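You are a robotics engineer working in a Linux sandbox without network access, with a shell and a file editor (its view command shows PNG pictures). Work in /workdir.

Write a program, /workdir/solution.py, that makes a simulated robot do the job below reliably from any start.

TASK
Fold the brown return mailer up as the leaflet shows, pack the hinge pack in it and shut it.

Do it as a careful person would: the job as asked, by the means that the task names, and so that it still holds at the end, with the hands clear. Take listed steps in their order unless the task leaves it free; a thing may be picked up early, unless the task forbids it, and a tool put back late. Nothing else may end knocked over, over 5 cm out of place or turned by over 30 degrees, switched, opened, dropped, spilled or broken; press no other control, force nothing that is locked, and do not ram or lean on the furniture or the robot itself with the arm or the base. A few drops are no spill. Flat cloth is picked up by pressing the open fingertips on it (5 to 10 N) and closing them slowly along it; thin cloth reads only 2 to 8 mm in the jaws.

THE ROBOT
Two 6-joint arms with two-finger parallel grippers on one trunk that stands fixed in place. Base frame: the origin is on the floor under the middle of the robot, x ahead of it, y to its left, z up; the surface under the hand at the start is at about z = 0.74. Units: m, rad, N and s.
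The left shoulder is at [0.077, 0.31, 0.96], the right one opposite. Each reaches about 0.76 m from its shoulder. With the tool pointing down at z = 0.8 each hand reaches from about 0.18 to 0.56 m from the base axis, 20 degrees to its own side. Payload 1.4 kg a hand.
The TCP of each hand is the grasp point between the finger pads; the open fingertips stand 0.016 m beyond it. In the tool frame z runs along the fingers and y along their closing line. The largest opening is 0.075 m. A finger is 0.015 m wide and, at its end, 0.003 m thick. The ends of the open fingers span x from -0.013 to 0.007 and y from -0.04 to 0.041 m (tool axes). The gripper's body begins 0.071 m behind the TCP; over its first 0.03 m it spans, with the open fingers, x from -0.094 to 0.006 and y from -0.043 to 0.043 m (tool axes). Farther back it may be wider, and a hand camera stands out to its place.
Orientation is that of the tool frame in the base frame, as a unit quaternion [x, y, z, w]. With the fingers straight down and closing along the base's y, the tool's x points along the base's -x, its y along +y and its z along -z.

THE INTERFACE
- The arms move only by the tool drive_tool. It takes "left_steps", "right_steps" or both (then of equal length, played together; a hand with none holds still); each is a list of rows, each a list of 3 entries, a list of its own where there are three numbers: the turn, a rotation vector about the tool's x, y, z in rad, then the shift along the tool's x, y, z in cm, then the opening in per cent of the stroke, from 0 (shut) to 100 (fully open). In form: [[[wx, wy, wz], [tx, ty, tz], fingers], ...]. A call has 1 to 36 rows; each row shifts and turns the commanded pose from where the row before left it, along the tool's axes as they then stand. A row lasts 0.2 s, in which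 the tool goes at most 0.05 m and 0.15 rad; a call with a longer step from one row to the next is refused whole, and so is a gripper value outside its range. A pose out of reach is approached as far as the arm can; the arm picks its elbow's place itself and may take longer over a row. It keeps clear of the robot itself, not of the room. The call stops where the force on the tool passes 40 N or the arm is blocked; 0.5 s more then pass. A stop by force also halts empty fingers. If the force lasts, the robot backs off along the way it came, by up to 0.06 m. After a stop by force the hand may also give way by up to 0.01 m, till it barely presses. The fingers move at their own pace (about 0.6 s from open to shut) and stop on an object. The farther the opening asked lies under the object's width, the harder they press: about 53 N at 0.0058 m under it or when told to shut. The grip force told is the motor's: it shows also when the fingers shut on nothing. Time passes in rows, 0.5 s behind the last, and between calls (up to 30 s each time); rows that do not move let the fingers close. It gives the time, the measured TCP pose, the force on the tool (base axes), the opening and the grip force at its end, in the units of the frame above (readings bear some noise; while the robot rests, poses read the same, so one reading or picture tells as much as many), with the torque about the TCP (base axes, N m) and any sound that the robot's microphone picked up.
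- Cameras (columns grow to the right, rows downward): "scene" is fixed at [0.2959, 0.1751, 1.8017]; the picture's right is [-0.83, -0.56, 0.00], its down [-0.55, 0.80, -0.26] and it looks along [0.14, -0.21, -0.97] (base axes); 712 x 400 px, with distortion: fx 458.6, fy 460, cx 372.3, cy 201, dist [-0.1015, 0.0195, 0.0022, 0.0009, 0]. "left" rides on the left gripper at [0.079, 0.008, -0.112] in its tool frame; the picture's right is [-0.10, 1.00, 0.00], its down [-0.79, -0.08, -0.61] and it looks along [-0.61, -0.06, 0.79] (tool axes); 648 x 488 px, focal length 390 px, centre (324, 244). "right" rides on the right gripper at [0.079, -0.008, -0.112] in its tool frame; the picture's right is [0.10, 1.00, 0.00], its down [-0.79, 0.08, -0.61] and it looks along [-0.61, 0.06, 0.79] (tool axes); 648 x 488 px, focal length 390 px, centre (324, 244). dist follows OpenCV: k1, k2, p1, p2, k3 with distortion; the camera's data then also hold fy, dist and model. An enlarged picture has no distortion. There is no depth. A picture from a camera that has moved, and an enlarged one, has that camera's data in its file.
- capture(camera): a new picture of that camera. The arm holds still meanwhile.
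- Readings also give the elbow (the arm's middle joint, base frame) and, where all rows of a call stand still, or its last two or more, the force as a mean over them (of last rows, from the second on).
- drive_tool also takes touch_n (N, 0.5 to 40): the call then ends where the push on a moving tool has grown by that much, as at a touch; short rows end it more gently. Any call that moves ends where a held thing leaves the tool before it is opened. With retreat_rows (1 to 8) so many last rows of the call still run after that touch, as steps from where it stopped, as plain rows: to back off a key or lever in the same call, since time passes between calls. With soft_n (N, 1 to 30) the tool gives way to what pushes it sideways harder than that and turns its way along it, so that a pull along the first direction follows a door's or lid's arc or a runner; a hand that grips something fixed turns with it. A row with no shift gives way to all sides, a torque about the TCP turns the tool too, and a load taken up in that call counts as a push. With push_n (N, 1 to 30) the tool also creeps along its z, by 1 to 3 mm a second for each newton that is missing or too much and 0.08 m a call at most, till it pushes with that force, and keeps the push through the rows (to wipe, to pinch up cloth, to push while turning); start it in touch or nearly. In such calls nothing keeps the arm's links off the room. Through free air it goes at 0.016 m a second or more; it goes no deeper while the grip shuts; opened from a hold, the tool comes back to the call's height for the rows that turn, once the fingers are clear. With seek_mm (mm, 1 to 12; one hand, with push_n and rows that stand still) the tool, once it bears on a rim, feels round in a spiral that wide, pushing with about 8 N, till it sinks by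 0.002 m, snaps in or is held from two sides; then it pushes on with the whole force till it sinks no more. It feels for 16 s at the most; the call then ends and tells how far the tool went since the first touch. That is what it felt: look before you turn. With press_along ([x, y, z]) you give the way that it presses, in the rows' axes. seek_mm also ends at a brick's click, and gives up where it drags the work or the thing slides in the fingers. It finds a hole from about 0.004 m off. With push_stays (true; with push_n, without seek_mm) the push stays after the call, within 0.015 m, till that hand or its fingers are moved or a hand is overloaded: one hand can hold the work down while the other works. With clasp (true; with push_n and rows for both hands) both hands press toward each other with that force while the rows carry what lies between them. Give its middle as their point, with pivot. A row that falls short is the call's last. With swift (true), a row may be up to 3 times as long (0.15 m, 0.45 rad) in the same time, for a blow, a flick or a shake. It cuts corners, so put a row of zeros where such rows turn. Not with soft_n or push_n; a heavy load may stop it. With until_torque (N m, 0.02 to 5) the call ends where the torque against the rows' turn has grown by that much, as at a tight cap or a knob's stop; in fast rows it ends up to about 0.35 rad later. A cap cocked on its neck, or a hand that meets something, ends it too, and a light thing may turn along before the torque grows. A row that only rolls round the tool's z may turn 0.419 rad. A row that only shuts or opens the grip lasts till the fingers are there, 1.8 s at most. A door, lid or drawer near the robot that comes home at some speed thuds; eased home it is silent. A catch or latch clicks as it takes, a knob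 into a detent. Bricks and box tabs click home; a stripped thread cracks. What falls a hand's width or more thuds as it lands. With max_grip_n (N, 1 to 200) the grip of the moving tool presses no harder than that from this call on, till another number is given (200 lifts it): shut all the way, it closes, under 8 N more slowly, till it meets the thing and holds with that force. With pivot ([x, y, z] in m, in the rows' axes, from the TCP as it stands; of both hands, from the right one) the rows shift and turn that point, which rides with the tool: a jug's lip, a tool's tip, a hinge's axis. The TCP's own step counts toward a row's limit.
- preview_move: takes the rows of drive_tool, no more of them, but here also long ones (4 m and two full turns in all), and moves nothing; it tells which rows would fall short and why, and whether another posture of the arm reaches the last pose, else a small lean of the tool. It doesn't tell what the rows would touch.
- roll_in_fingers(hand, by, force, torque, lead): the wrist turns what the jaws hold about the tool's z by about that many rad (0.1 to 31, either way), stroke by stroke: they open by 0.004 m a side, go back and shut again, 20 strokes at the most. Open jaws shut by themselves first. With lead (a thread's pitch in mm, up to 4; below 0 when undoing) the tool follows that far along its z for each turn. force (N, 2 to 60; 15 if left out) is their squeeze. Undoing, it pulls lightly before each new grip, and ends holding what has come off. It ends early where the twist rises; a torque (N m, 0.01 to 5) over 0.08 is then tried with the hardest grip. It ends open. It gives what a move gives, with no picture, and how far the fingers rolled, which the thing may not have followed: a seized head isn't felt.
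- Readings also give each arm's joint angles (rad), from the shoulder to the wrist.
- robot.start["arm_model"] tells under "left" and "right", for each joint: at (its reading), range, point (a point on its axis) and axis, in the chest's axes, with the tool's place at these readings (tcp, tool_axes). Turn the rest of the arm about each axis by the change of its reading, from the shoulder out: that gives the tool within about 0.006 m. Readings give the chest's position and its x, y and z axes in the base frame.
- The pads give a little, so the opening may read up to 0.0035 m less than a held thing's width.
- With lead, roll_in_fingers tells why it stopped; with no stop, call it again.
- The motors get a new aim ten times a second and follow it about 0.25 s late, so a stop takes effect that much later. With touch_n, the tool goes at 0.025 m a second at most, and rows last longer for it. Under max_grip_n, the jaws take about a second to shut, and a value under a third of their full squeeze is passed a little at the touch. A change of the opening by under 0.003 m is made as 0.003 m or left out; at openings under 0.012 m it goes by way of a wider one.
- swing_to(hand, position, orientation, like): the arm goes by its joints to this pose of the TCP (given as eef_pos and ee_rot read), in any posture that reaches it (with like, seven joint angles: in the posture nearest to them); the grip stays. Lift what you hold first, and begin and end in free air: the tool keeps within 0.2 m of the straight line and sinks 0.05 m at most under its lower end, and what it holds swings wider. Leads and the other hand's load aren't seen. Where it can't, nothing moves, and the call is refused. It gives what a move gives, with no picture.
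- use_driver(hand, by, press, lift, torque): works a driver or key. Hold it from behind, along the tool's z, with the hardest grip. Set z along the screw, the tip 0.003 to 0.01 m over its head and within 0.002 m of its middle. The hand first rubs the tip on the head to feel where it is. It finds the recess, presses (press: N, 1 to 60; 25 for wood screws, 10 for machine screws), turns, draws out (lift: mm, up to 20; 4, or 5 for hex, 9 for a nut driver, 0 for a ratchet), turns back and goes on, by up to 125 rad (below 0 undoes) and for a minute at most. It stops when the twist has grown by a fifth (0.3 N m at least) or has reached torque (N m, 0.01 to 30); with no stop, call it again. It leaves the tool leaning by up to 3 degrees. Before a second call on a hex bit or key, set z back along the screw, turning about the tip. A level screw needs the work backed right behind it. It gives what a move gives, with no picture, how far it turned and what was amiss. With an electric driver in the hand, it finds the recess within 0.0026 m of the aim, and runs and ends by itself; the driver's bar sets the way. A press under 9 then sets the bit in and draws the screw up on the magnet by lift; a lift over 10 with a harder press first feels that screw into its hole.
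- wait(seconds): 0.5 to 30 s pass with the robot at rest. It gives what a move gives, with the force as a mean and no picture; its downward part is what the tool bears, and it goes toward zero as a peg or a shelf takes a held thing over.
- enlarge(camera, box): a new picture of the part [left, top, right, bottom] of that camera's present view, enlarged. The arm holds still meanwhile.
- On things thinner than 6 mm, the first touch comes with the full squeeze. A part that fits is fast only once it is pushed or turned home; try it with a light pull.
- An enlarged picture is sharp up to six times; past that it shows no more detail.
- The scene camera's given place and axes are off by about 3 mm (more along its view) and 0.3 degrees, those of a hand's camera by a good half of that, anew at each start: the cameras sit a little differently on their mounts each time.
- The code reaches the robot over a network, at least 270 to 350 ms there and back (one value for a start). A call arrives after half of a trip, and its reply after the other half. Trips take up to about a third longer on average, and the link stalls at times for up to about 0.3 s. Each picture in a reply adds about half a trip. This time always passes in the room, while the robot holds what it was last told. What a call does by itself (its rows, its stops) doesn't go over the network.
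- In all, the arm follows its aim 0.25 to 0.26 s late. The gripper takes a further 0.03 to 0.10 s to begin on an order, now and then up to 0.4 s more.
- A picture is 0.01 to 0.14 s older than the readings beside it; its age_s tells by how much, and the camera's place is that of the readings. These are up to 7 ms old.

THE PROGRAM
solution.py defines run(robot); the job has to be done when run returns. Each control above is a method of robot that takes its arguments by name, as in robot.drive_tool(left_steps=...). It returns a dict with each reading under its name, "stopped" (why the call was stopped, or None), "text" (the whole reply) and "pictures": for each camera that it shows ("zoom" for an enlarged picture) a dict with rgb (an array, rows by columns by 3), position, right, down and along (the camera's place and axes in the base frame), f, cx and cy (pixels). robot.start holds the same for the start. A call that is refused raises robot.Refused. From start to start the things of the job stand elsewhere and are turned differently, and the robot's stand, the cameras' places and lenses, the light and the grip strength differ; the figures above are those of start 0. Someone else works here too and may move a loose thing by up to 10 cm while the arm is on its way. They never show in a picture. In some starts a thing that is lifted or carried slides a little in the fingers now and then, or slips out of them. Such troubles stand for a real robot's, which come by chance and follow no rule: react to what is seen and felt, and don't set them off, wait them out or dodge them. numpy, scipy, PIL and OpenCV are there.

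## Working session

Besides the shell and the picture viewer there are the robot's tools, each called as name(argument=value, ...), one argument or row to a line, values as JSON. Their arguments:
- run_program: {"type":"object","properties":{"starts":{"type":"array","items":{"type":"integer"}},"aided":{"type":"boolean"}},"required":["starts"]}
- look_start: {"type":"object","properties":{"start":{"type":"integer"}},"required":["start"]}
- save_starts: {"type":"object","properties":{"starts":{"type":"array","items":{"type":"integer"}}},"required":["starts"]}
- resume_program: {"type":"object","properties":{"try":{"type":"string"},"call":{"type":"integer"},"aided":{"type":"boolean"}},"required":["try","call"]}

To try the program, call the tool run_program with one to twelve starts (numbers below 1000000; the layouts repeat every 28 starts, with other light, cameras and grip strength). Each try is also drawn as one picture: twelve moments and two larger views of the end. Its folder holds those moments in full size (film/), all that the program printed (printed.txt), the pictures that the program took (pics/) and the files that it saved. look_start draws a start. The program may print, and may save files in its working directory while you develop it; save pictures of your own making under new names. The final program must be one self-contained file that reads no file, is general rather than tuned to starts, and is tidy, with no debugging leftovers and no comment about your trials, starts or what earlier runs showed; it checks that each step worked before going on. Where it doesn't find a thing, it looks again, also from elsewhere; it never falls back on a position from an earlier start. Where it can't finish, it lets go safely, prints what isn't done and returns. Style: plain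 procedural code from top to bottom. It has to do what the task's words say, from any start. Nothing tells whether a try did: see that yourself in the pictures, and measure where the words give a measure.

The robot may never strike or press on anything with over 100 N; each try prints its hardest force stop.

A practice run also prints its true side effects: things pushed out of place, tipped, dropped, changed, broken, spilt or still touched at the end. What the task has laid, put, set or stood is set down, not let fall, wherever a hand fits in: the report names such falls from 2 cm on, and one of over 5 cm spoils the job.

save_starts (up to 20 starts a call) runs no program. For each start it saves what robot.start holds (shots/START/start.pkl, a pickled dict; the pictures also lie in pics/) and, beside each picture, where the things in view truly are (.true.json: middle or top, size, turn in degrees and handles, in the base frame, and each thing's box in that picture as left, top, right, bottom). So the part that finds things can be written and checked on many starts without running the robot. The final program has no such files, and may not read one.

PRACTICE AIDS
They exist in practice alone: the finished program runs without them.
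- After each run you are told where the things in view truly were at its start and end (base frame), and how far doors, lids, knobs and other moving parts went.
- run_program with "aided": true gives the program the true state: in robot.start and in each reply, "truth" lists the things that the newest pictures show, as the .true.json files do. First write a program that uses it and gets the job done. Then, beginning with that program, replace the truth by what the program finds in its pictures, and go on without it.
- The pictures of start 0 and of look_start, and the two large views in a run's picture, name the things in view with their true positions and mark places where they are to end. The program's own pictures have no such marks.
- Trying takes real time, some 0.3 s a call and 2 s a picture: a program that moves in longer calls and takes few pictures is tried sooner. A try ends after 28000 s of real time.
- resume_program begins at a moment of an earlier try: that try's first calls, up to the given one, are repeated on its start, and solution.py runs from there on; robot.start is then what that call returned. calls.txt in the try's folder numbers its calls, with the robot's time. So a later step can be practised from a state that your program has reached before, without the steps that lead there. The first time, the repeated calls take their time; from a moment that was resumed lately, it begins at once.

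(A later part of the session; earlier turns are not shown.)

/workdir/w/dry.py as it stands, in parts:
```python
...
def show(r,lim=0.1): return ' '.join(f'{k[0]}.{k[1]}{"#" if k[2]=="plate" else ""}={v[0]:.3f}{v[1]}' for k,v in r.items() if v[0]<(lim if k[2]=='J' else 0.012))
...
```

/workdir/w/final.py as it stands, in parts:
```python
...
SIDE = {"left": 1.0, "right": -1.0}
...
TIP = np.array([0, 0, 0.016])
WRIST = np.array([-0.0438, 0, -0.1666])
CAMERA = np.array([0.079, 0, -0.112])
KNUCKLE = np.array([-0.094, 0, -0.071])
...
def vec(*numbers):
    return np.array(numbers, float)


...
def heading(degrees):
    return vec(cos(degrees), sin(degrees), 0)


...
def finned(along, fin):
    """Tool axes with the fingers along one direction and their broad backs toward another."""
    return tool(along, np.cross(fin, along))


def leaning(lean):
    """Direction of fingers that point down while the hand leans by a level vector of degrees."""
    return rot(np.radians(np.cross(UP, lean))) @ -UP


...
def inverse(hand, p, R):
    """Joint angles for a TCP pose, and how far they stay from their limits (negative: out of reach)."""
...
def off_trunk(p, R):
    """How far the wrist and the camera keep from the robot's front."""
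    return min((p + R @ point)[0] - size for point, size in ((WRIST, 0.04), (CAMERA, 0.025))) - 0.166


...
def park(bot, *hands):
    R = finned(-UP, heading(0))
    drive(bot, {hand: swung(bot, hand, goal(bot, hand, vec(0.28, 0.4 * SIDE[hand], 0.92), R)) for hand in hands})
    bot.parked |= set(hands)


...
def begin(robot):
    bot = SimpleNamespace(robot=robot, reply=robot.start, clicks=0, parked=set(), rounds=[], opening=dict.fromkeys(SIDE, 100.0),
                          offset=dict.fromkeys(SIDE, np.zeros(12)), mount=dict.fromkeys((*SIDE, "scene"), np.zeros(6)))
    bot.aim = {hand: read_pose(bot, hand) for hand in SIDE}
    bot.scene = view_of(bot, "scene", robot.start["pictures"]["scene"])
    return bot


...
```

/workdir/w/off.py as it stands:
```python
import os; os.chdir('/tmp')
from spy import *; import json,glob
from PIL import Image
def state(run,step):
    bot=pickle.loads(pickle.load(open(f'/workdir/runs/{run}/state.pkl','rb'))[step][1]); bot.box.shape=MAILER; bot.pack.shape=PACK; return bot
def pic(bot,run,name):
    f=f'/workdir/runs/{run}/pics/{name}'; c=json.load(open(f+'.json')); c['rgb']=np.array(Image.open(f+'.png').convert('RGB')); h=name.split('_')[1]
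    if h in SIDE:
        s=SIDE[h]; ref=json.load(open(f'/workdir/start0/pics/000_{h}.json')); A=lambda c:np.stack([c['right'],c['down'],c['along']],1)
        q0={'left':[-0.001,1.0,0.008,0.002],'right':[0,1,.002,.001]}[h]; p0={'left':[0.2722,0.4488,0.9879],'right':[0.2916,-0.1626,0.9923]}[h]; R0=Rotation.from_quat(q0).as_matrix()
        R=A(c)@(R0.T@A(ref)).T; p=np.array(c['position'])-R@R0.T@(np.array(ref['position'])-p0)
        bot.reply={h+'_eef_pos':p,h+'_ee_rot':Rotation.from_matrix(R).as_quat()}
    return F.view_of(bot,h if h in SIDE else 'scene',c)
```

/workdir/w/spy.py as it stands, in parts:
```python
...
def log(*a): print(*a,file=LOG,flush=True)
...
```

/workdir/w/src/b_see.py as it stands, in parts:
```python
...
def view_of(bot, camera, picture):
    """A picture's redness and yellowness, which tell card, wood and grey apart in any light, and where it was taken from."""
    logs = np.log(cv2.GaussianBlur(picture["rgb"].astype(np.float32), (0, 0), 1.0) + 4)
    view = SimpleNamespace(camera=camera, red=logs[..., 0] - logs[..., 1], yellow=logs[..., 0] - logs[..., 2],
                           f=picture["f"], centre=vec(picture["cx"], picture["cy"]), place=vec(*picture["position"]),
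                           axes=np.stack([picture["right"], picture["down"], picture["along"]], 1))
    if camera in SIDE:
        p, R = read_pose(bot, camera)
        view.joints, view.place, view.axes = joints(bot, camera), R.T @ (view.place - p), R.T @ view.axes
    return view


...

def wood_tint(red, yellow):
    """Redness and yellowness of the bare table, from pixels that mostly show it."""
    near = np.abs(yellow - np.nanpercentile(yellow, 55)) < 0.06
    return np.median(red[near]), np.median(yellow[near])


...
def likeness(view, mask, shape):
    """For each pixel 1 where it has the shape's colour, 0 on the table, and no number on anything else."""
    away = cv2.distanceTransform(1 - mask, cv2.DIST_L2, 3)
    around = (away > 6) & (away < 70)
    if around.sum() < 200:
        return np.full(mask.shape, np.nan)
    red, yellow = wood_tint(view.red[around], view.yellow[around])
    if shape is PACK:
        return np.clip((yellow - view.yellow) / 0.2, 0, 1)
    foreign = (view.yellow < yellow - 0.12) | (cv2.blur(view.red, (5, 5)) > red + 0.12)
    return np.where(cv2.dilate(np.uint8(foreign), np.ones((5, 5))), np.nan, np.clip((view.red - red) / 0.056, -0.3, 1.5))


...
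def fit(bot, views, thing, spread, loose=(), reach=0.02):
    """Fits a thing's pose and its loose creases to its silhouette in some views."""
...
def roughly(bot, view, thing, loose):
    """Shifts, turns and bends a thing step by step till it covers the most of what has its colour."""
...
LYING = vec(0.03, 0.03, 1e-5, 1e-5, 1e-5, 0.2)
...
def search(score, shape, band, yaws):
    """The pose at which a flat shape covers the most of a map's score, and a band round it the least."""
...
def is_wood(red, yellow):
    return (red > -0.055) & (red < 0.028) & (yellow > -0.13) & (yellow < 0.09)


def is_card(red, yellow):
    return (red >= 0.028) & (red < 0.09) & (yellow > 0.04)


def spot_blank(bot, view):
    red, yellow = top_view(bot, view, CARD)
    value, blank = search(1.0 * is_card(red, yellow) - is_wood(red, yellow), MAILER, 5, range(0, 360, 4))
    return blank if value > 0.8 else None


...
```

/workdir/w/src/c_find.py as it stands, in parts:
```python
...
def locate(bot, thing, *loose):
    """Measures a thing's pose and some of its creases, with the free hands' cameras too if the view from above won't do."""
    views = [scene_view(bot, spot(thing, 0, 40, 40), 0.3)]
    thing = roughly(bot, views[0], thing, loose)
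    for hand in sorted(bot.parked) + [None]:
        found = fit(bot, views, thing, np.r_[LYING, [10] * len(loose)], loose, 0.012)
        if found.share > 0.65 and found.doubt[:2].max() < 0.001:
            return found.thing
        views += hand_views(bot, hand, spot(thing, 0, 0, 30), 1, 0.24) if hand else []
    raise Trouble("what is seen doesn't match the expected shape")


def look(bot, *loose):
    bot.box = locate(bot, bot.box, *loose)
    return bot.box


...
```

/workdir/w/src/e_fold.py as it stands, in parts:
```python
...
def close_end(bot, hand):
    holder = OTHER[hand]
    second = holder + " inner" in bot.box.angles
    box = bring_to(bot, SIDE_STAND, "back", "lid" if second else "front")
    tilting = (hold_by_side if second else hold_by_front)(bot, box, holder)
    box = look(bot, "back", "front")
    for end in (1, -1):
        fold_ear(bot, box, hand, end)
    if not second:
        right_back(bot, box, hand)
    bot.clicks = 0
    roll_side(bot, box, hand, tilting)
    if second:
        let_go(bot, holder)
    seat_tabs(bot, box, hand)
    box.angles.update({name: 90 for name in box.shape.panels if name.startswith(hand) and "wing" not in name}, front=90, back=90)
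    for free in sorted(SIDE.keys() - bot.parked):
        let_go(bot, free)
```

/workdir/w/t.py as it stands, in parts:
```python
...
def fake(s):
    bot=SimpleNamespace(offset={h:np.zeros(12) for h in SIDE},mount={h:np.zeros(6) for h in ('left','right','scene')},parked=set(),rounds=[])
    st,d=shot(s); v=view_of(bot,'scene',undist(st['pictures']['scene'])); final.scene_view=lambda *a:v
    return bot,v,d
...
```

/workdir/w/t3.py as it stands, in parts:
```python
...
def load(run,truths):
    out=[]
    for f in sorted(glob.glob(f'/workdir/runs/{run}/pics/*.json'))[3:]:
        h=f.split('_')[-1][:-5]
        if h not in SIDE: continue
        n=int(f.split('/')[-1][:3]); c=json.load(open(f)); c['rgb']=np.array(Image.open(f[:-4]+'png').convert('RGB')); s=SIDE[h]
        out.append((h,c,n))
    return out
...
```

```bash
cd /workdir/w; python3 - <<'E'
s=open('src/b_see.py').read()
s=s.replace('''yellow=logs[..., 0] - logs[..., 2],
                           f=''','''yellow=logs[..., 0] - logs[..., 2], burnt=logs[..., 0] > np.log(255),
                           f=''')
s=s.replace('''def wood_tint(red, yellow):
    """Redness and yellowness of the bare table, from pixels that mostly show it."""''','''def main_tint(red, yellow):
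    """Redness and yellowness of what most of some pixels show."""''').replace("wood_tint(","main_tint(")
s=s.replace('''    if around.sum() < 200:''','''    if min(around.sum(), mask.sum()) < 100:''')
s=s.replace('''    foreign = (view.yellow < yellow - 0.12) | (cv2.blur(view.red, (5, 5)) > red + 0.12)
''','''    if view.burnt[around].mean() > 0.3:
        red, yellow = main_tint(view.red[mask > 0], view.yellow[mask > 0]) - vec(0.06, 0.1)
    foreign = ((view.yellow < yellow - 0.12) & ~view.burnt) | (cv2.blur(view.red, (5, 5)) > red + 0.125)
''')
s=s.replace("search(1.0 * is_card(red, yellow) - is_wood(red, yellow)","search(1.0 * (red >= 0.028) - is_wood(red, yellow)")
open('src/b_see.py','w').write(s)
s=open('src/c_find.py').read()
s=s.replace("found.doubt[:2].max() < 0.001:","found.doubt[:2].max() < 0.002:")
open('src/c_find.py','w').write(s)
s=open('src/e_fold.py').read()
s=s.replace('''    box = look(bot, "back", "front")
''','''    box = look(bot) if second else look(bot, "back", "front")
''').replace('''"back", "lid" if second else "front")''','''*(["lid"] if second else ["back", "front"]))''')
open('src/e_fold.py','w').write(s)
E
./sol "'064_start24',4"; cat > t6.py <<'E'
from off import *
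bot=state('064_start24',4); vs=[pic(bot,'064_start24',n) for n in ('301_zoom','303_right')]
t=roughly(bot,vs[0],bot.box,())
for k in (vs[:1],vs[1:],vs):
    r=F.fit(bot,k,t,LYING,(),0.012); print(r.share,len(r.agreeing),r.doubt[:2],r.thing.origin)
E
python3 t6.py; python3 -c "
from t import *
bad=[]
for s in range(40):
    bot,v,d=fake(s); b=locate(bot,spot_blank(bot,v)); e=np.linalg.norm((b.origin-d['brown return mailer']['centre'])[:2])
    if e>0.016: bad.append((s,e))
print(bad)"; sed -n '164,166p' /workdir/runs/064_start24/calls.txt; wc -l /workdir/runs/064_start24/calls.txt
```

```text
0.8272727272727273 91 [0.0005387  0.00111709] [ 0.41226101 -0.00931633  0.74000001]
1.0224719101123596 91 [0.00040578 0.00053904] [ 0.41068403 -0.00737014  0.73999999]
0.9141414141414141 181 [0.00034498 0.00051688] [ 0.41130751 -0.00721211  0.74000003]
[]
164 397.0 s drive_tool
165 398.8 s drive_tool
166 400.4 s drive_tool
262 /workdir/runs/064_start24/calls.txt
```

resume_program(
  try="064_start24",
  call=253,
  aided=true,
)

```text
start 24: the program ran to its end; ended at 591 s after 26 calls; force stops 0; side effects: mailer left side is still touched; mailer left inner is still touched; picture: runs/065_start24/film.png
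truly, at the start (base frame, m): brown return mailer middle [0.449, -0.07, 0.741], turned 175.0 degrees; hinge pack middle [0.574, 0.25, 0.753], turned -89.0 degrees; brown return mailer inside top [0.448, -0.074, 0.743], turned 175.0 degrees; brown return mailer right back ear middle [0.328, -0.138, 0.741], turned to 0.0 degrees (shut 90.0, open 0.0); brown return mailer right lid wing middle [0.333, -0.221, 0.741], turned to 0.0 degrees (shut 90.0, open 0.0); brown return mailer right wall top middle [0.3, -0.056, 0.741], turned to 0.0 degrees (shut 90.0, open 0.0); brown return mailer right outer wall middle [0.329, -0.059, 0.741], turned to -0.0 degrees (shut 90.0, open 0.0); brown return mailer right inner wall middle [0.27, -0.053, 0.741], turned to 0.0 degrees (shut 90.0, open 0.0); brown return mailer back wall middle [0.441, -0.151, 0.741], turned to -0.0 degrees (shut 90.0, open 0.0); brown return mailer lid middle [0.434, -0.229, 0.741], turned to -0.0 degrees (shut 90.0, open 0.0); brown return mailer right front ear middle [0.343, 0.019, 0.741], turned to -0.0 degrees (shut 90.0, open 0.0); brown return mailer tuck flap middle [0.427, -0.304, 0.741], turned to -0.0 degrees (shut 90.0, open 0.0); brown return mailer front wall middle [0.456, 0.01, 0.741], turned to 0.0 degrees (shut 90.0, open 0.0); brown return mailer left lid wing middle [0.534, -0.24, 0.741], turned to 0.0 degrees (shut 90.0, open 0.0); brown return mailer left back ear middle [0.554, -0.16, 0.741], turned to 0.0 degrees (shut 90.0, open 0.0); brown return mailer left outer wall middle [0.568, -0.082, 0.741], turned to -0.0 degrees (shut 90.0, open 0.0)
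truly, at the end (base frame, m): brown return mailer middle [0.405, -0.007, 0.741], turned -91.0 degrees; hinge pack middle [0.574, 0.25, 0.753], turned -89.0 degrees; brown return mailer left outer wall middle [0.407, 0.086, 0.768], turned to 90.4 degrees (shut 90.0, open 0.0); brown return mailer left inner wall middle [0.407, 0.08, 0.77], turned to 100.1 degrees (shut 90.0, open 0.0); brown return mailer left wall top middle [0.407, 0.083, 0.795], turned to 80.4 degrees (shut 90.0, open 0.0); brown return mailer left back ear middle [0.438, 0.083, 0.767], turned to 89.8 degrees (shut 90.0, open 0.0); brown return mailer right front ear middle [0.348, -0.119, 0.767], turned to 0.0 degrees (shut 90.0, open 0.0); brown return mailer front wall middle [0.351, -0.005, 0.768], turned to 88.8 degrees (shut 90.0, open 0.0); brown return mailer left lid wing middle [0.464, 0.093, 0.848], turned to 1.2 degrees (shut 90.0, open 0.0); brown return mailer right inner wall middle [0.401, -0.186, 0.742], turned to -0.0 degrees (shut 90.0, open 0.0); brown return mailer back wall middle [0.46, -0.008, 0.768], turned to 88.0 degrees (shut 90.0, open 0.0); brown return mailer right wall top middle [0.402, -0.156, 0.742], turned to -0.0 degrees (shut 90.0, open 0.0); brown return mailer right outer wall middle [0.402, -0.127, 0.742], turned to 0.6 degrees (shut 90.0, open 0.0); brown return mailer lid middle [0.462, -0.008, 0.847], turned to 0.5 degrees (shut 90.0, open 0.0); brown return mailer right back ear middle [0.434, -0.097, 0.767], turned to 91.0 degrees (shut 90.0, open 0.0); brown return mailer right lid wing middle [0.46, -0.109, 0.848], turned to -0.1 degrees (shut 90.0, open 0.0)
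truly, parts that move: brown return mailer right back ear turns from 90 (shut) to 0 (open) degrees: 0 at the start, -19.5 to 153.5 on the way, 91 at the end; brown return mailer right lid wing turns from 90 (shut) to 0 (open) degrees: 0 at the start, -0.1 to 1.4 on the way, -0.1 at the end; brown return mailer right wall top turns from 90 (shut) to 0 (open) degrees: 0 at the start, 0 to 0 on the way, -0 at the end; brown return mailer right outer wall turns from 90 (shut) to 0 (open) degrees: -0 at the start, -0 to 1.4 on the way, 0.6 at the end; brown return mailer right inner wall turns from 90 (shut) to 0 (open) degrees: 0 at the start, 0 to 0 on the way, -0 at the end; brown return mailer back wall turns from 90 (shut) to 0 (open) degrees: -0 at the start, -0 to 144.8 on the way, 88 at the end; brown return mailer lid turns from 90 (shut) to 0 (open) degrees: -0 at the start, -0.4 to 3.6 on the way, 0.5 at the end; brown return mailer right front ear turns from 90 (shut) to 0 (open) degrees: -0 at the start, -0 to -0 on the way, 0 at the end
TROUBLE 4 a move was cut short
```

```bash
cd /workdir; w/G "065*" "." 330 | tail -4; w/G "064*" "^\[(17[3-9]|18[0-9]|19[0-9])\]" 150 | awk 'NR%2==0' | sed -E 's/ r\([^)]*\) f\([^)]*\) c[0-9]+ g[0-9]+//'; grep -il "trunk\|itself" w/*.py | head
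```

```text
[277] fold_ear l(-94 -12 11) f(-1 0 -10) c10 g8 r(113 20 19) f(-1 4 -0) c3 g0 LIW=100 LWT=80 |405 -7 741 y-91 t0
[278] fold_ear l(-94 -12 11) f(-1 0 -10) c10 g8 r(144 22 76) f(-1 -3 2) c2 g0 LIW=100 LWT=80 |405 -7 741 y-91 t0
[279] come_to l(-94 -12 11) f(-1 0 -10) c12 g8 r(176 -72 71) f(-131 102 -199) c2 g0 LIW=100 LWT=80 |405 -7 741 y-91 t0 !! right hand out of reach, approached as far as the arm can: row 7 (row 7: the arm would meet the robot's body; short by 0.011 m and 0.0 rad)
== TROUBLE fold the right ears and side wall : a move was cut short @ close_end fold_ear come_to move drive
[173] pinch B=71 F=63 LBE=-8 RBE=-8 |410 -2 742 y-90 t0
[175] locate enlarge scene
[177] trace l(-128 97 21) f(1 -2 -0) c1 g0 B=71 LBE=-8 RBE=-8 |410 -2 741 y-90 t0
[179] trace l(-128 51 18) f(0 2 1) c2 g0 B=87 LBE=16 RBE=-8 |410 -2 742 y-90 t0
[181] trace l(-123 36 21) f(1 -10 1) c4 g0 LBE=39 RBE=-8 |410 -2 741 y-90 t0
[183] trace l(-110 17 17) f(2 -3 3) c3 g0 LBE=70 RBE=-8 |410 -2 741 y-90 t0
[185] trace l(-91 13 20) f(1 -2 2) c3 g0 B=85 LBE=96 RBE=-8 |410 -2 741 y-90 t0
[187] trace l(-74 18 20) f(2 2 -1) c2 g0 B=83 LBE=119 RBE=-8 |410 -2 741 y-90 t0
[189] trace l(-56 31 19) f(1 2 1) c3 g0 B=77 LBE=149 RBE=-8 |410 -2 741 y-90 t0
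[191] trace l(-58 33 20) f(1 1 1) c5 g0 B=77 LBE=151 RBE=-8 |410 -2 741 y-90 t0
[193] fold_ear l(-110 20 20) f(-0 10 -0) c3 g0 B=77 RBE=-8 |410 -2 741 y-90 t0
[195] come_to l(-127 -75 20) f(2 2 4) c1 g0 B=77 RBE=-8 |410 -2 741 y-90 t0
[197] trace l(-129 -55 17) f(-2 3 2) c4 g0 B=77 LFE=11 RBE=-8 |410 -2 741 y-90 t0
[199] trace l(-124 -32 20) f(-0 2 3) c5 g0 B=77 LFE=44 RBE=-8 |410 -3 741 y-90 t0
w/final.py
```

```bash
cd /workdir; cat > solution.py <<'E'
import sys; sys.path.insert(0,'/workdir/w')
from final import *; import pickle,re
def run(robot):
    bot=begin(robot); park(bot,*SIDE); rng=np.random.default_rng(1); out=[]
    while len(out)<260:
        h=list(SIDE)[len(out)%2]; R=finned(leaning(rng.uniform(0,62)*heading(rng.uniform(70,290))),heading(rng.uniform(-120,120)))
        P=vec(0.44,rng.uniform(-0.08,0.42)*SIDE[h],rng.uniform(0.75,0.93)); p=P-R@TIP
        x0=0.44-off_trunk(p,R); P[0]=x0+0.07; p=P-R@TIP
        if min(inverse(h,p-vec(d,0,0),R)[1] for d in (0,.04,.08))<0.08: continue
        p0,R0=bot.aim[h]; rows=[[Rotation.from_matrix(R0.T@R).as_rotvec().tolist(),(R0.T@(p+vec(0.0,0,0)-p0)*100).tolist(),50]]+[[[0,0,0],(R.T@vec(-0.4,0,0)).tolist(),50]]*35
        try: t=robot.preview_move(**{h+'_steps':rows})['text']
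        except robot.Refused as e: t='REF'+str(e)
        out.append((h,p,R,t))
    pickle.dump(out,open('prev.pkl','wb'))
E
```

```text
(no output)
```

run_program(
  starts=[24],
  aided=true,
)

```text
start 24: the program ran to its end; ended at 85 s after 261 calls; force stops 0; side effects: none; picture: runs/066_start24/film.png
truly, at the start (base frame, m): brown return mailer middle [0.449, -0.07, 0.741], turned 175.0 degrees; hinge pack middle [0.574, 0.25, 0.753], turned -89.0 degrees; brown return mailer inside top [0.448, -0.074, 0.743], turned 175.0 degrees; brown return mailer right back ear middle [0.328, -0.138, 0.741], turned to 0.0 degrees (shut 90.0, open 0.0); brown return mailer right lid wing middle [0.333, -0.221, 0.741], turned to 0.0 degrees (shut 90.0, open 0.0); brown return mailer right wall top middle [0.3, -0.056, 0.741], turned to 0.0 degrees (shut 90.0, open 0.0); brown return mailer right outer wall middle [0.329, -0.059, 0.741], turned to -0.0 degrees (shut 90.0, open 0.0); brown return mailer right inner wall middle [0.27, -0.053, 0.741], turned to 0.0 degrees (shut 90.0, open 0.0); brown return mailer back wall middle [0.441, -0.151, 0.741], turned to -0.0 degrees (shut 90.0, open 0.0); brown return mailer lid middle [0.434, -0.229, 0.741], turned to -0.0 degrees (shut 90.0, open 0.0); brown return mailer right front ear middle [0.343, 0.019, 0.741], turned to -0.0 degrees (shut 90.0, open 0.0); brown return mailer tuck flap middle [0.427, -0.304, 0.741], turned to -0.0 degrees (shut 90.0, open 0.0); brown return mailer front wall middle [0.456, 0.01, 0.741], turned to 0.0 degrees (shut 90.0, open 0.0); brown return mailer left lid wing middle [0.534, -0.24, 0.741], turned to 0.0 degrees (shut 90.0, open 0.0); brown return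 mailer left back ear middle [0.554, -0.16, 0.741], turned to 0.0 degrees (shut 90.0, open 0.0); brown return mailer left outer wall middle [0.568, -0.082, 0.741], turned to -0.0 degrees (shut 90.0, open 0.0)
truly, at the end (base frame, m): brown return mailer middle [0.449, -0.07, 0.741], turned 175.0 degrees; hinge pack middle [0.574, 0.25, 0.753], turned -89.0 degrees; brown return mailer inside top [0.448, -0.074, 0.743], turned 175.0 degrees; brown return mailer tuck flap middle [0.427, -0.304, 0.741], turned to -0.0 degrees (shut 90.0, open 0.0); brown return mailer right lid wing middle [0.333, -0.221, 0.741], turned to 0.0 degrees (shut 90.0, open 0.0); brown return mailer lid middle [0.434, -0.229, 0.741], turned to -0.0 degrees (shut 90.0, open 0.0); brown return mailer right back ear middle [0.328, -0.138, 0.741], turned to 0.0 degrees (shut 90.0, open 0.0); brown return mailer back wall middle [0.441, -0.151, 0.741], turned to -0.0 degrees (shut 90.0, open 0.0); brown return mailer left lid wing middle [0.534, -0.24, 0.741], turned to 0.0 degrees (shut 90.0, open 0.0); brown return mailer right wall top middle [0.3, -0.056, 0.741], turned to 0.0 degrees (shut 90.0, open 0.0); brown return mailer right outer wall middle [0.329, -0.059, 0.741], turned to -0.0 degrees (shut 90.0, open 0.0); brown return mailer right inner wall middle [0.27, -0.053, 0.741], turned to 0.0 degrees (shut 90.0, open 0.0); brown return mailer left back ear middle [0.554, -0.16, 0.741], turned to 0.0 degrees (shut 90.0, open 0.0); seat cover middle [0.612, -0.619, 0.798], its own corners [[0.482, -0.736, 0.799], [0.73, -0.741, 0.799], [0.737, -0.509, 0.799], [0.489, -0.504, 0.799]], 100% lying open; stool seat board middle [0.61, -0.62, 0.789], turned 0.0 degrees; brown return mailer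 right front ear middle [0.343, 0.019, 0.741], turned to -0.0 degrees (shut 90.0, open 0.0)
truly, parts that move: brown return mailer right back ear turns from 90 (shut) to 0 (open) degrees: 0 at the start, 0 to 0 on the way, 0 at the end; brown return mailer right lid wing turns from 90 (shut) to 0 (open) degrees: 0 at the start, 0 to 0 on the way, 0 at the end; brown return mailer right wall top turns from 90 (shut) to 0 (open) degrees: 0 at the start, 0 to 0 on the way, 0 at the end; brown return mailer right outer wall turns from 90 (shut) to 0 (open) degrees: -0 at the start, -0 to -0 on the way, -0 at the end; brown return mailer right inner wall turns from 90 (shut) to 0 (open) degrees: 0 at the start, 0 to 0 on the way, 0 at the end; brown return mailer back wall turns from 90 (shut) to 0 (open) degrees: -0 at the start, -0 to -0 on the way, -0 at the end; brown return mailer lid turns from 90 (shut) to 0 (open) degrees: -0 at the start, -0 to -0 on the way, -0 at the end; brown return mailer right front ear turns from 90 (shut) to 0 (open) degrees: -0 at the start, -0 to -0 on the way, -0 at the end
```

```bash
cd /workdir/w; cat > t7.py <<'E'
from final import *; import pickle,re,glob,collections
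D=pickle.load(open(sorted(glob.glob('/workdir/runs/*/prev.pkl'))[-1],'rb')); S=[]; C=collections.Counter()
for h,p,R,t in D:
    m=re.search(r'\(row (\d+): ([^;]+);',t); C[m and m[2]]+=1
    if m and 'body' in m[2] and int(m[1])>2: S.append((h,p-vec(0.004*(int(m[1])-1.5),0,0),R))
print(C,len(S)); pickle.dump(S,open('trunk.pkl','wb'))
o=np.array([off_trunk(p,R) for h,p,R in S])*1000; y=np.array([abs(p[1]) for h,p,R in S]); print(np.round(np.percentile(o,[0,5,25,50,75,95,100])))
print([(round(a,1),np.round(np.percentile(o[(y>a)&(y<a+.1)],[10,50,90])).tolist()) for a in np.arange(0,.4,.1)])
from scipy.optimize import least_squares
P=np.array([p for h,p,R in S]); X=np.array([R[0]*vec(1,SIDE[h],1) for h,p,R in S])
f=lambda x:(P[:,:1]+X@x.reshape(-1,4)[:,:3].T-x.reshape(-1,4)[:,3]).min(1)-0.166
for init in ([[*WRIST,.04],[*CAMERA,.025]],[[*WRIST,.04],[*CAMERA,.025],[*KNUCKLE,.01]],[[*WRIST,.04],[*CAMERA,.025],[*KNUCKLE,.01],[0.05,0,-.17,.02]]):
    r=least_squares(f,np.ravel(init),loss='cauchy',f_scale=0.003); print(np.round(r.x.reshape(-1,4),3).tolist(),np.round(np.percentile(r.fun,[2,10,50,90,98,100])*1000,1))
E
python3 t7.py
```

```text
Counter({"the arm would meet the robot's body": 153, None: 102, 'joint 6 at its end (1 is at the shoulder)': 4, 'joint 3 at its end (1 is at the shoulder)': 1}) 153
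[-68. -68. -52. -28.  -4.  10.  28.]
[(np.float64(0.0), [-65.0, -24.0, 1.0]), (np.float64(0.1), [-55.0, -8.0, 8.0]), (np.float64(0.2), [-64.0, -36.0, 4.0]), (np.float64(0.3), [-64.0, -36.0, -0.0])]
[[-0.038, -0.004, -0.066, 0.056], [0.067, 0.003, -0.109, -0.027]] [-50.6 -30.5   0.4  34.6  59.9  61.5]
[[-0.09, -0.055, -0.104, -0.01], [-0.005, -0.005, -0.094, 0.04], [0.034, 0.147, 0.002, -0.099]] [-52.1 -25.3  -0.   25.9  56.5  66.2]
[[-0.115, -0.151, -0.119, -0.109], [-0.03, -0.0, -0.06, 0.054], [-0.088, 0.016, -0.071, -0.002], [0.074, 0.006, -0.168, -0.042]] [-54.  -29.6  -0.2  23.3  49.9  63.3]
```

```bash
cd /workdir; ls; ls w w/src; wc -l w/src/*; cat w/src/a_base.py
```

```text
log.txt
pics
runs
shots
solution.py
start0
w
w:
G
L
__pycache__
cal24.pkl
cal52.pkl
calfit.py
clear.py
core.py
dev.py
dry.py
dv.py
e0.png
e1.png
edge.py
final.py
fitc.py
fitk.py
folds.py
kin.py
lib.py
lid.py
log.txt
m.png
mk
model.py
mont.py
off.py
pushing.py
sheet0.png
sheet12.png
sheet24.png
shots.py
sol
spy.py
src
steps.py
t.py
t0.py
t2.py
t3.py
t4.py
t5.py
t6.py
t7.py
top.png
topv.py
trunk.pkl
z.png

w/src:
a_base.py
b_see.py
c_find.py
d_push.py
e_fold.py
f_lid.py
g_run.py
  309 w/src/a_base.py
  261 w/src/b_see.py
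  132 w/src/c_find.py
  225 w/src/d_push.py
  355 w/src/e_fold.py
  135 w/src/f_lid.py
   68 w/src/g_run.py
 1485 total
"""Folds the return mailer as the leaflet shows, packs the hinge pack in it and shuts it.

Places on the mailer are given in mm in its own frame: the origin lies under the middle of the base,
x points to the right wall and y to the lid. Angles are in degrees, except those of the joints.
"""
from contextlib import suppress
from functools import partial
from itertools import product
from types import SimpleNamespace

import cv2
import numpy as np
from scipy.ndimage import map_coordinates
from scipy.spatial.transform import Rotation

TABLE = 0.74
UP = np.array([0, 0, 1.0])
SIDE = {"left": 1.0, "right": -1.0}
OTHER = {"left": "right", "right": "left"}
SHOULDER = {hand: np.array([0.06, 0.3 * side, 0.96]) for hand, side in SIDE.items()}
STROKE = 0.075
TIP = np.array([0, 0, 0.016])
WRIST = np.array([-0.0438, 0, -0.1666])
CAMERA = np.array([0.079, 0, -0.112])
KNUCKLE = np.array([-0.094, 0, -0.071])
UPPER, FORE, FORE_OFFSET, LINK = 0.264, 0.2522, 0.24, 0.0737
LOW = np.array([-2.583, -1.536, 0.33, -1.536, 0.035, -2.059])
HIGH = np.array([3.019, 2.059, 3.054, 1.536, 3.107, 2.059])
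STIFFNESS = np.array([80, 80, 80, 10, 10, 10.0])
MOST_LEAD = np.array([10, 10, 8, 3.5, 3.5, 1.2]) / STIFFNESS
CARD = 0.0028
CREASE = 2.75  # N m per rad and per metre of crease


class Trouble(Exception):
    """A step did not come out as it should."""


# ---------------------------------------------------------------- geometry

def vec(*numbers):
    return np.array(numbers, float)


def unit(v):
    return v / np.linalg.norm(v)


def flat(v):
    return v * vec(1, 1, 0)


def rot(v):
    return cv2.Rodrigues(np.asarray(v, float))[0]


def turn(axis, degrees):
    return rot(axis * np.radians(degrees))


def sin(degrees):
    return np.sin(np.radians(degrees))


def cos(degrees):
    return np.cos(np.radians(degrees))


def wrapped(degrees):
    return (degrees + 180) % 360 - 180


def azimuth(v):
    return np.degrees(np.arctan2(v[1], v[0]))


def heading(degrees):
    return vec(cos(degrees), sin(degrees), 0)


def between(rows, count):
    """The rows of a table with evenly spaced ones put in, so many steps from each to the next."""
    rows = np.array(rows, float)
    return [a + (b - a) * i / count for a, b in zip(rows, rows[1:]) for i in range(count)] + [rows[-1]]


def tool(along, closing):
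    """Tool axes with the fingers along one direction and the closing line as near another as may be."""
    z = unit(along)
    y = unit(closing - z * (closing @ z))
    return np.stack([np.cross(y, z), y, z], 1)


def finned(along, fin):
    """Tool axes with the fingers along one direction and their broad backs toward another."""
    return tool(along, np.cross(fin, along))


def leaning(lean):
    """Direction of fingers that point down while the hand leans by a level vector of degrees."""
    return rot(np.radians(np.cross(UP, lean))) @ -UP


def fingertip(R, side, opening):
    """The tool point at the inner edge of the fingertip that lies toward a direction."""
    return TIP + vec(0, np.sign(R[:, 1] @ side) * opening / 2, 0)


# ---------------------------------------------------------------- the arms

def link_axes(yaw, pitch):
    """Axes of a link that is pitched from the vertical in the arm's plane; z runs along it."""
    return rot(UP * yaw) @ rot(vec(0, pitch, 0))


def forward(hand, q):
    s = SIDE[hand]
    yaw = -s * q[0]
    last = link_axes(yaw, q[1] + q[2] + q[3])
    wrist = (SHOULDER[hand] + 0.02 * heading(np.degrees(yaw)) + UPPER * link_axes(yaw, q[1])[:, 2]
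             + FORE * link_axes(yaw, q[1] + q[2] - FORE_OFFSET)[:, 2] + LINK * last[:, 2])
    R = last @ rot(vec(-s * (q[4] - np.pi / 2), 0, 0)) @ rot(vec(0, 0, -s * q[5]))
    return wrist - R @ WRIST, R


def inverse(hand, p, R):
    """Joint angles for a TCP pose, and how far they stay from their limits (negative: out of reach)."""
    s = SIDE[hand]
    v = p + R @ WRIST - SHOULDER[hand]
    yaw = np.arctan2(v[1], v[0])
    z = rot(-UP * yaw) @ R[:, 2]
    pitch = np.arctan2(z[0], z[2]) % (2 * np.pi)
    swing = np.arcsin(np.clip(-z[1], -1, 1))
    M = (link_axes(yaw, pitch) @ rot(vec(swing, 0, 0))).T @ R
    out, high = np.hypot(v[0], v[1]) - 0.02 - LINK * np.sin(pitch), v[2] - LINK * np.cos(pitch)
    span = np.hypot(out, high)
    bend = np.arccos(np.clip((span ** 2 - UPPER ** 2 - FORE ** 2) / (2 * UPPER * FORE), -1, 1))
    shoulder = np.arctan2(out, high) - np.arctan2(FORE * np.sin(bend), UPPER + FORE * np.cos(bend))
    elbow = bend + FORE_OFFSET
    q = vec(-s * yaw, shoulder, elbow, pitch - shoulder - elbow, np.pi / 2 - s * swing, -s * np.arctan2(M[1, 0], M[0, 0]))
    return q, min((q - LOW).min(), (HIGH - q).min(), (UPPER + FORE - span) * 10)


def jacobian(hand, q, point=TIP):
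    """How a point of the tool and the tool's axes move with each joint."""
    p, R = forward(hand, q)
    columns = []
    for step in np.eye(6) * 1e-5:
        p1, R1 = forward(hand, q + step)
        columns.append(np.r_[p1 - p + (R1 - R) @ point, Rotation.from_matrix(R1 @ R.T).as_rotvec()] / 1e-5)
    return np.array(columns).T


def off_trunk(p, R):
    """How far the wrist and the camera keep from the robot's front."""
    return min((p + R @ point)[0] - size for point, size in ((WRIST, 0.04), (CAMERA, 0.025))) - 0.166


def margin(hand, P, R):
    """How well the arm reaches a pose of the fingertips."""
    return min(inverse(hand, P - R @ TIP, R)[1], off_trunk(P - R @ TIP, R) * 10)


def read_pose(bot, hand):
    return np.array(bot.reply[hand + "_eef_pos"]), Rotation.from_quat(bot.reply[hand + "_ee_rot"]).as_matrix()


def joints(bot, hand):
    return inverse(hand, *read_pose(bot, hand))[0]


def true_pose(hand, q, offset):
    """The TCP's pose, given the offsets of the six joints and the shift and turn of the shoulder."""
    (p, R), Q = forward(hand, q + offset[:6]), rot(offset[9:])
    return SHOULDER[hand] + offset[6:9] + Q @ (p - SHOULDER[hand]), Q @ R


def where(bot, hand, point=TIP):
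    """Calibrated place of a tool point, and the tool's axes."""
    p, R = true_pose(hand, joints(bot, hand), bot.offset[hand])
    return p + R @ point, R


def gap(bot, hand):
    return bot.reply[hand + "_finger_gap"]


def aim_at(hand, q, opening=None):
    return (*forward(hand, np.clip(q, LOW + 0.02, HIGH - 0.02)), opening)


def goal(bot, hand, P, R, opening=None, force=None, moment=None, point=TIP):
    """The aim that brings a tool point to P while the soft arm exerts a force and a moment there."""
    offset = bot.offset[hand]
    Q = rot(-offset[9:])
    q, room = inverse(hand, SHOULDER[hand] + Q @ (P - R @ point - SHOULDER[hand] - offset[6:9]), Q @ R)
    if room < -0.06:
        raise Trouble(f"the {hand} hand can't reach {np.round(P, 2)}")
    wrench = np.r_[np.zeros(3) if force is None else force, np.zeros(3) if moment is None else moment]
    if wrench.any():
        q = q + jacobian(hand, q, point).T @ wrench / STIFFNESS
    return aim_at(hand, q - offset[:6], opening)


def shifted(bot, hand, shift=np.zeros(3), opening=None):
    p, R = bot.aim[hand]
    return p + shift, R, opening


def slack(bot, hand, shift=np.zeros(3), opening=None):
    """The aim that lets the hand's push go, shifted."""
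    p, R = read_pose(bot, hand)
    return p + shift, R, opening


def swung(bot, hand, end):
    """A path by the joints from the present aim to another, which doesn't dip below the lower of the two."""
    q0, q1 = inverse(hand, *bot.aim[hand])[0], inverse(hand, *end[:2])[0]
    count = int(np.abs(q1 - q0).max() / 0.25) + 1
    floor = min(bot.aim[hand][0][2], end[0][2])
    path = [forward(hand, q0 + (q1 - q0) * i / count) for i in range(1, count)]
    return [(p + UP * max(0, floor - p[2]), R, end[2]) for p, R in path] + [end]


def rows_for(bot, hand, path, step, swing):
    p0, R0 = bot.aim[hand]
    rows = []
    for p1, R1, opening in path:
        p1 = p1 + vec(max(0, -off_trunk(p1, R1)), 0, 0)
        if opening is not None:
            bot.opening[hand] = float(np.clip(opening / STROKE * 100, 0, 100))
        spin = Rotation.from_matrix(R0.T @ R1).as_rotvec()
        count = int(max(1, np.ceil(np.linalg.norm(p1 - p0) / step), np.ceil(np.linalg.norm(spin) / swing)))
        for i in range(count):
            shift = (R0 @ rot(spin * i / count)).T @ (p1 - p0) / count
            rows.append([(spin / count).tolist(), (shift * 100).tolist(), bot.opening[hand]])
        p0, R0 = p1, R1
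    bot.aim[hand] = p0, R0
    return rows


def drive(bot, paths, step=0.04, swing=0.13, **options):
    """Plays paths of aims (place, axes, opening), given by hand, together."""
    rows = {hand: rows_for(bot, hand, path, step, swing) for hand, path in paths.items()}
    count = max(len(r) for r in rows.values())
    bot.parked -= set(paths)
    for hand in rows:
        rows[hand] += [[[0, 0, 0], [0, 0, 0], bot.opening[hand]]] * (count - len(rows[hand]))
    for i in range(0, count, 36):
        bot.reply = bot.robot.drive_tool(**{hand + "_steps": r[i:i + 36] for hand, r in rows.items()}, **options)
        bot.clicks += bot.reply["text"].count("click")
        if bot.reply["stopped"] or "out of reach" in bot.reply["text"]:
            for hand in rows:
                bot.aim[hand] = read_pose(bot, hand)
            if "left the tool" not in bot.reply["text"]:
                raise Trouble("a move was cut short")
            return


def move(bot, hand, path, **options):
    drive(bot, {hand: path}, **options)


def trace(bot, paths, steady=None):
    """Takes the fingertips through poses (place, axes, opening), given by hand, against whatever resists.

    After each step the joints are aimed further by what they have fallen short. A steady hand keeps its place.
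    """
    count = max(len(path) for path in paths.values())
    if steady:
        paths = {**paths, steady: [(*where(bot, steady), None)] * count}
    lead = {hand: inverse(hand, *bot.aim[hand])[0] - joints(bot, hand) for hand in paths}
    for i in range(count):
        wanted = {hand: inverse(hand, *goal(bot, hand, *path[i])[:2])[0] for hand, path in paths.items()}
        drive(bot, {hand: [aim_at(hand, q + lead[hand], paths[hand][i][2])] for hand, q in wanted.items()}, step=0.015, swing=0.1)
        for hand, q in wanted.items():
            lead[hand] = np.clip(lead[hand] + 0.8 * (q - joints(bot, hand)), -MOST_LEAD, MOST_LEAD)


def settle(bot, hand, P, R):
    """In free air, takes out what the joints' friction leaves of the way to a pose."""
    for _ in range(3):
        if np.linalg.norm(P - where(bot, hand)[0]) < 0.0015:
            break
        trace(bot, {hand: [(P, R, None)]})


def come_to(bot, hand, P, R, opening, *detour):
    """Swings the hand to P plus the first of some shifts, and goes on by the others to P."""
    move(bot, hand, swung(bot, hand, goal(bot, hand, P + detour[0], R, opening))
         + [goal(bot, hand, P + shift, R) for shift in detour[1:]] + [goal(bot, hand, P, R)], step=0.03)
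    settle(bot, hand, P, R)


def withdraw(bot, hand, back, up=0.0):
    R = read_pose(bot, hand)[1]
    move(bot, hand, [slack(bot, hand), slack(bot, hand, up * UP - back * R[:, 2])], step=0.025)


def park(bot, *hands):
    R = finned(-UP, heading(0))
    drive(bot, {hand: swung(bot, hand, goal(bot, hand, vec(0.28, 0.4 * SIDE[hand], 0.92), R)) for hand in hands})
    bot.parked |= set(hands)


def wait(bot, seconds):
    bot.reply = bot.robot.wait(seconds=seconds)
```

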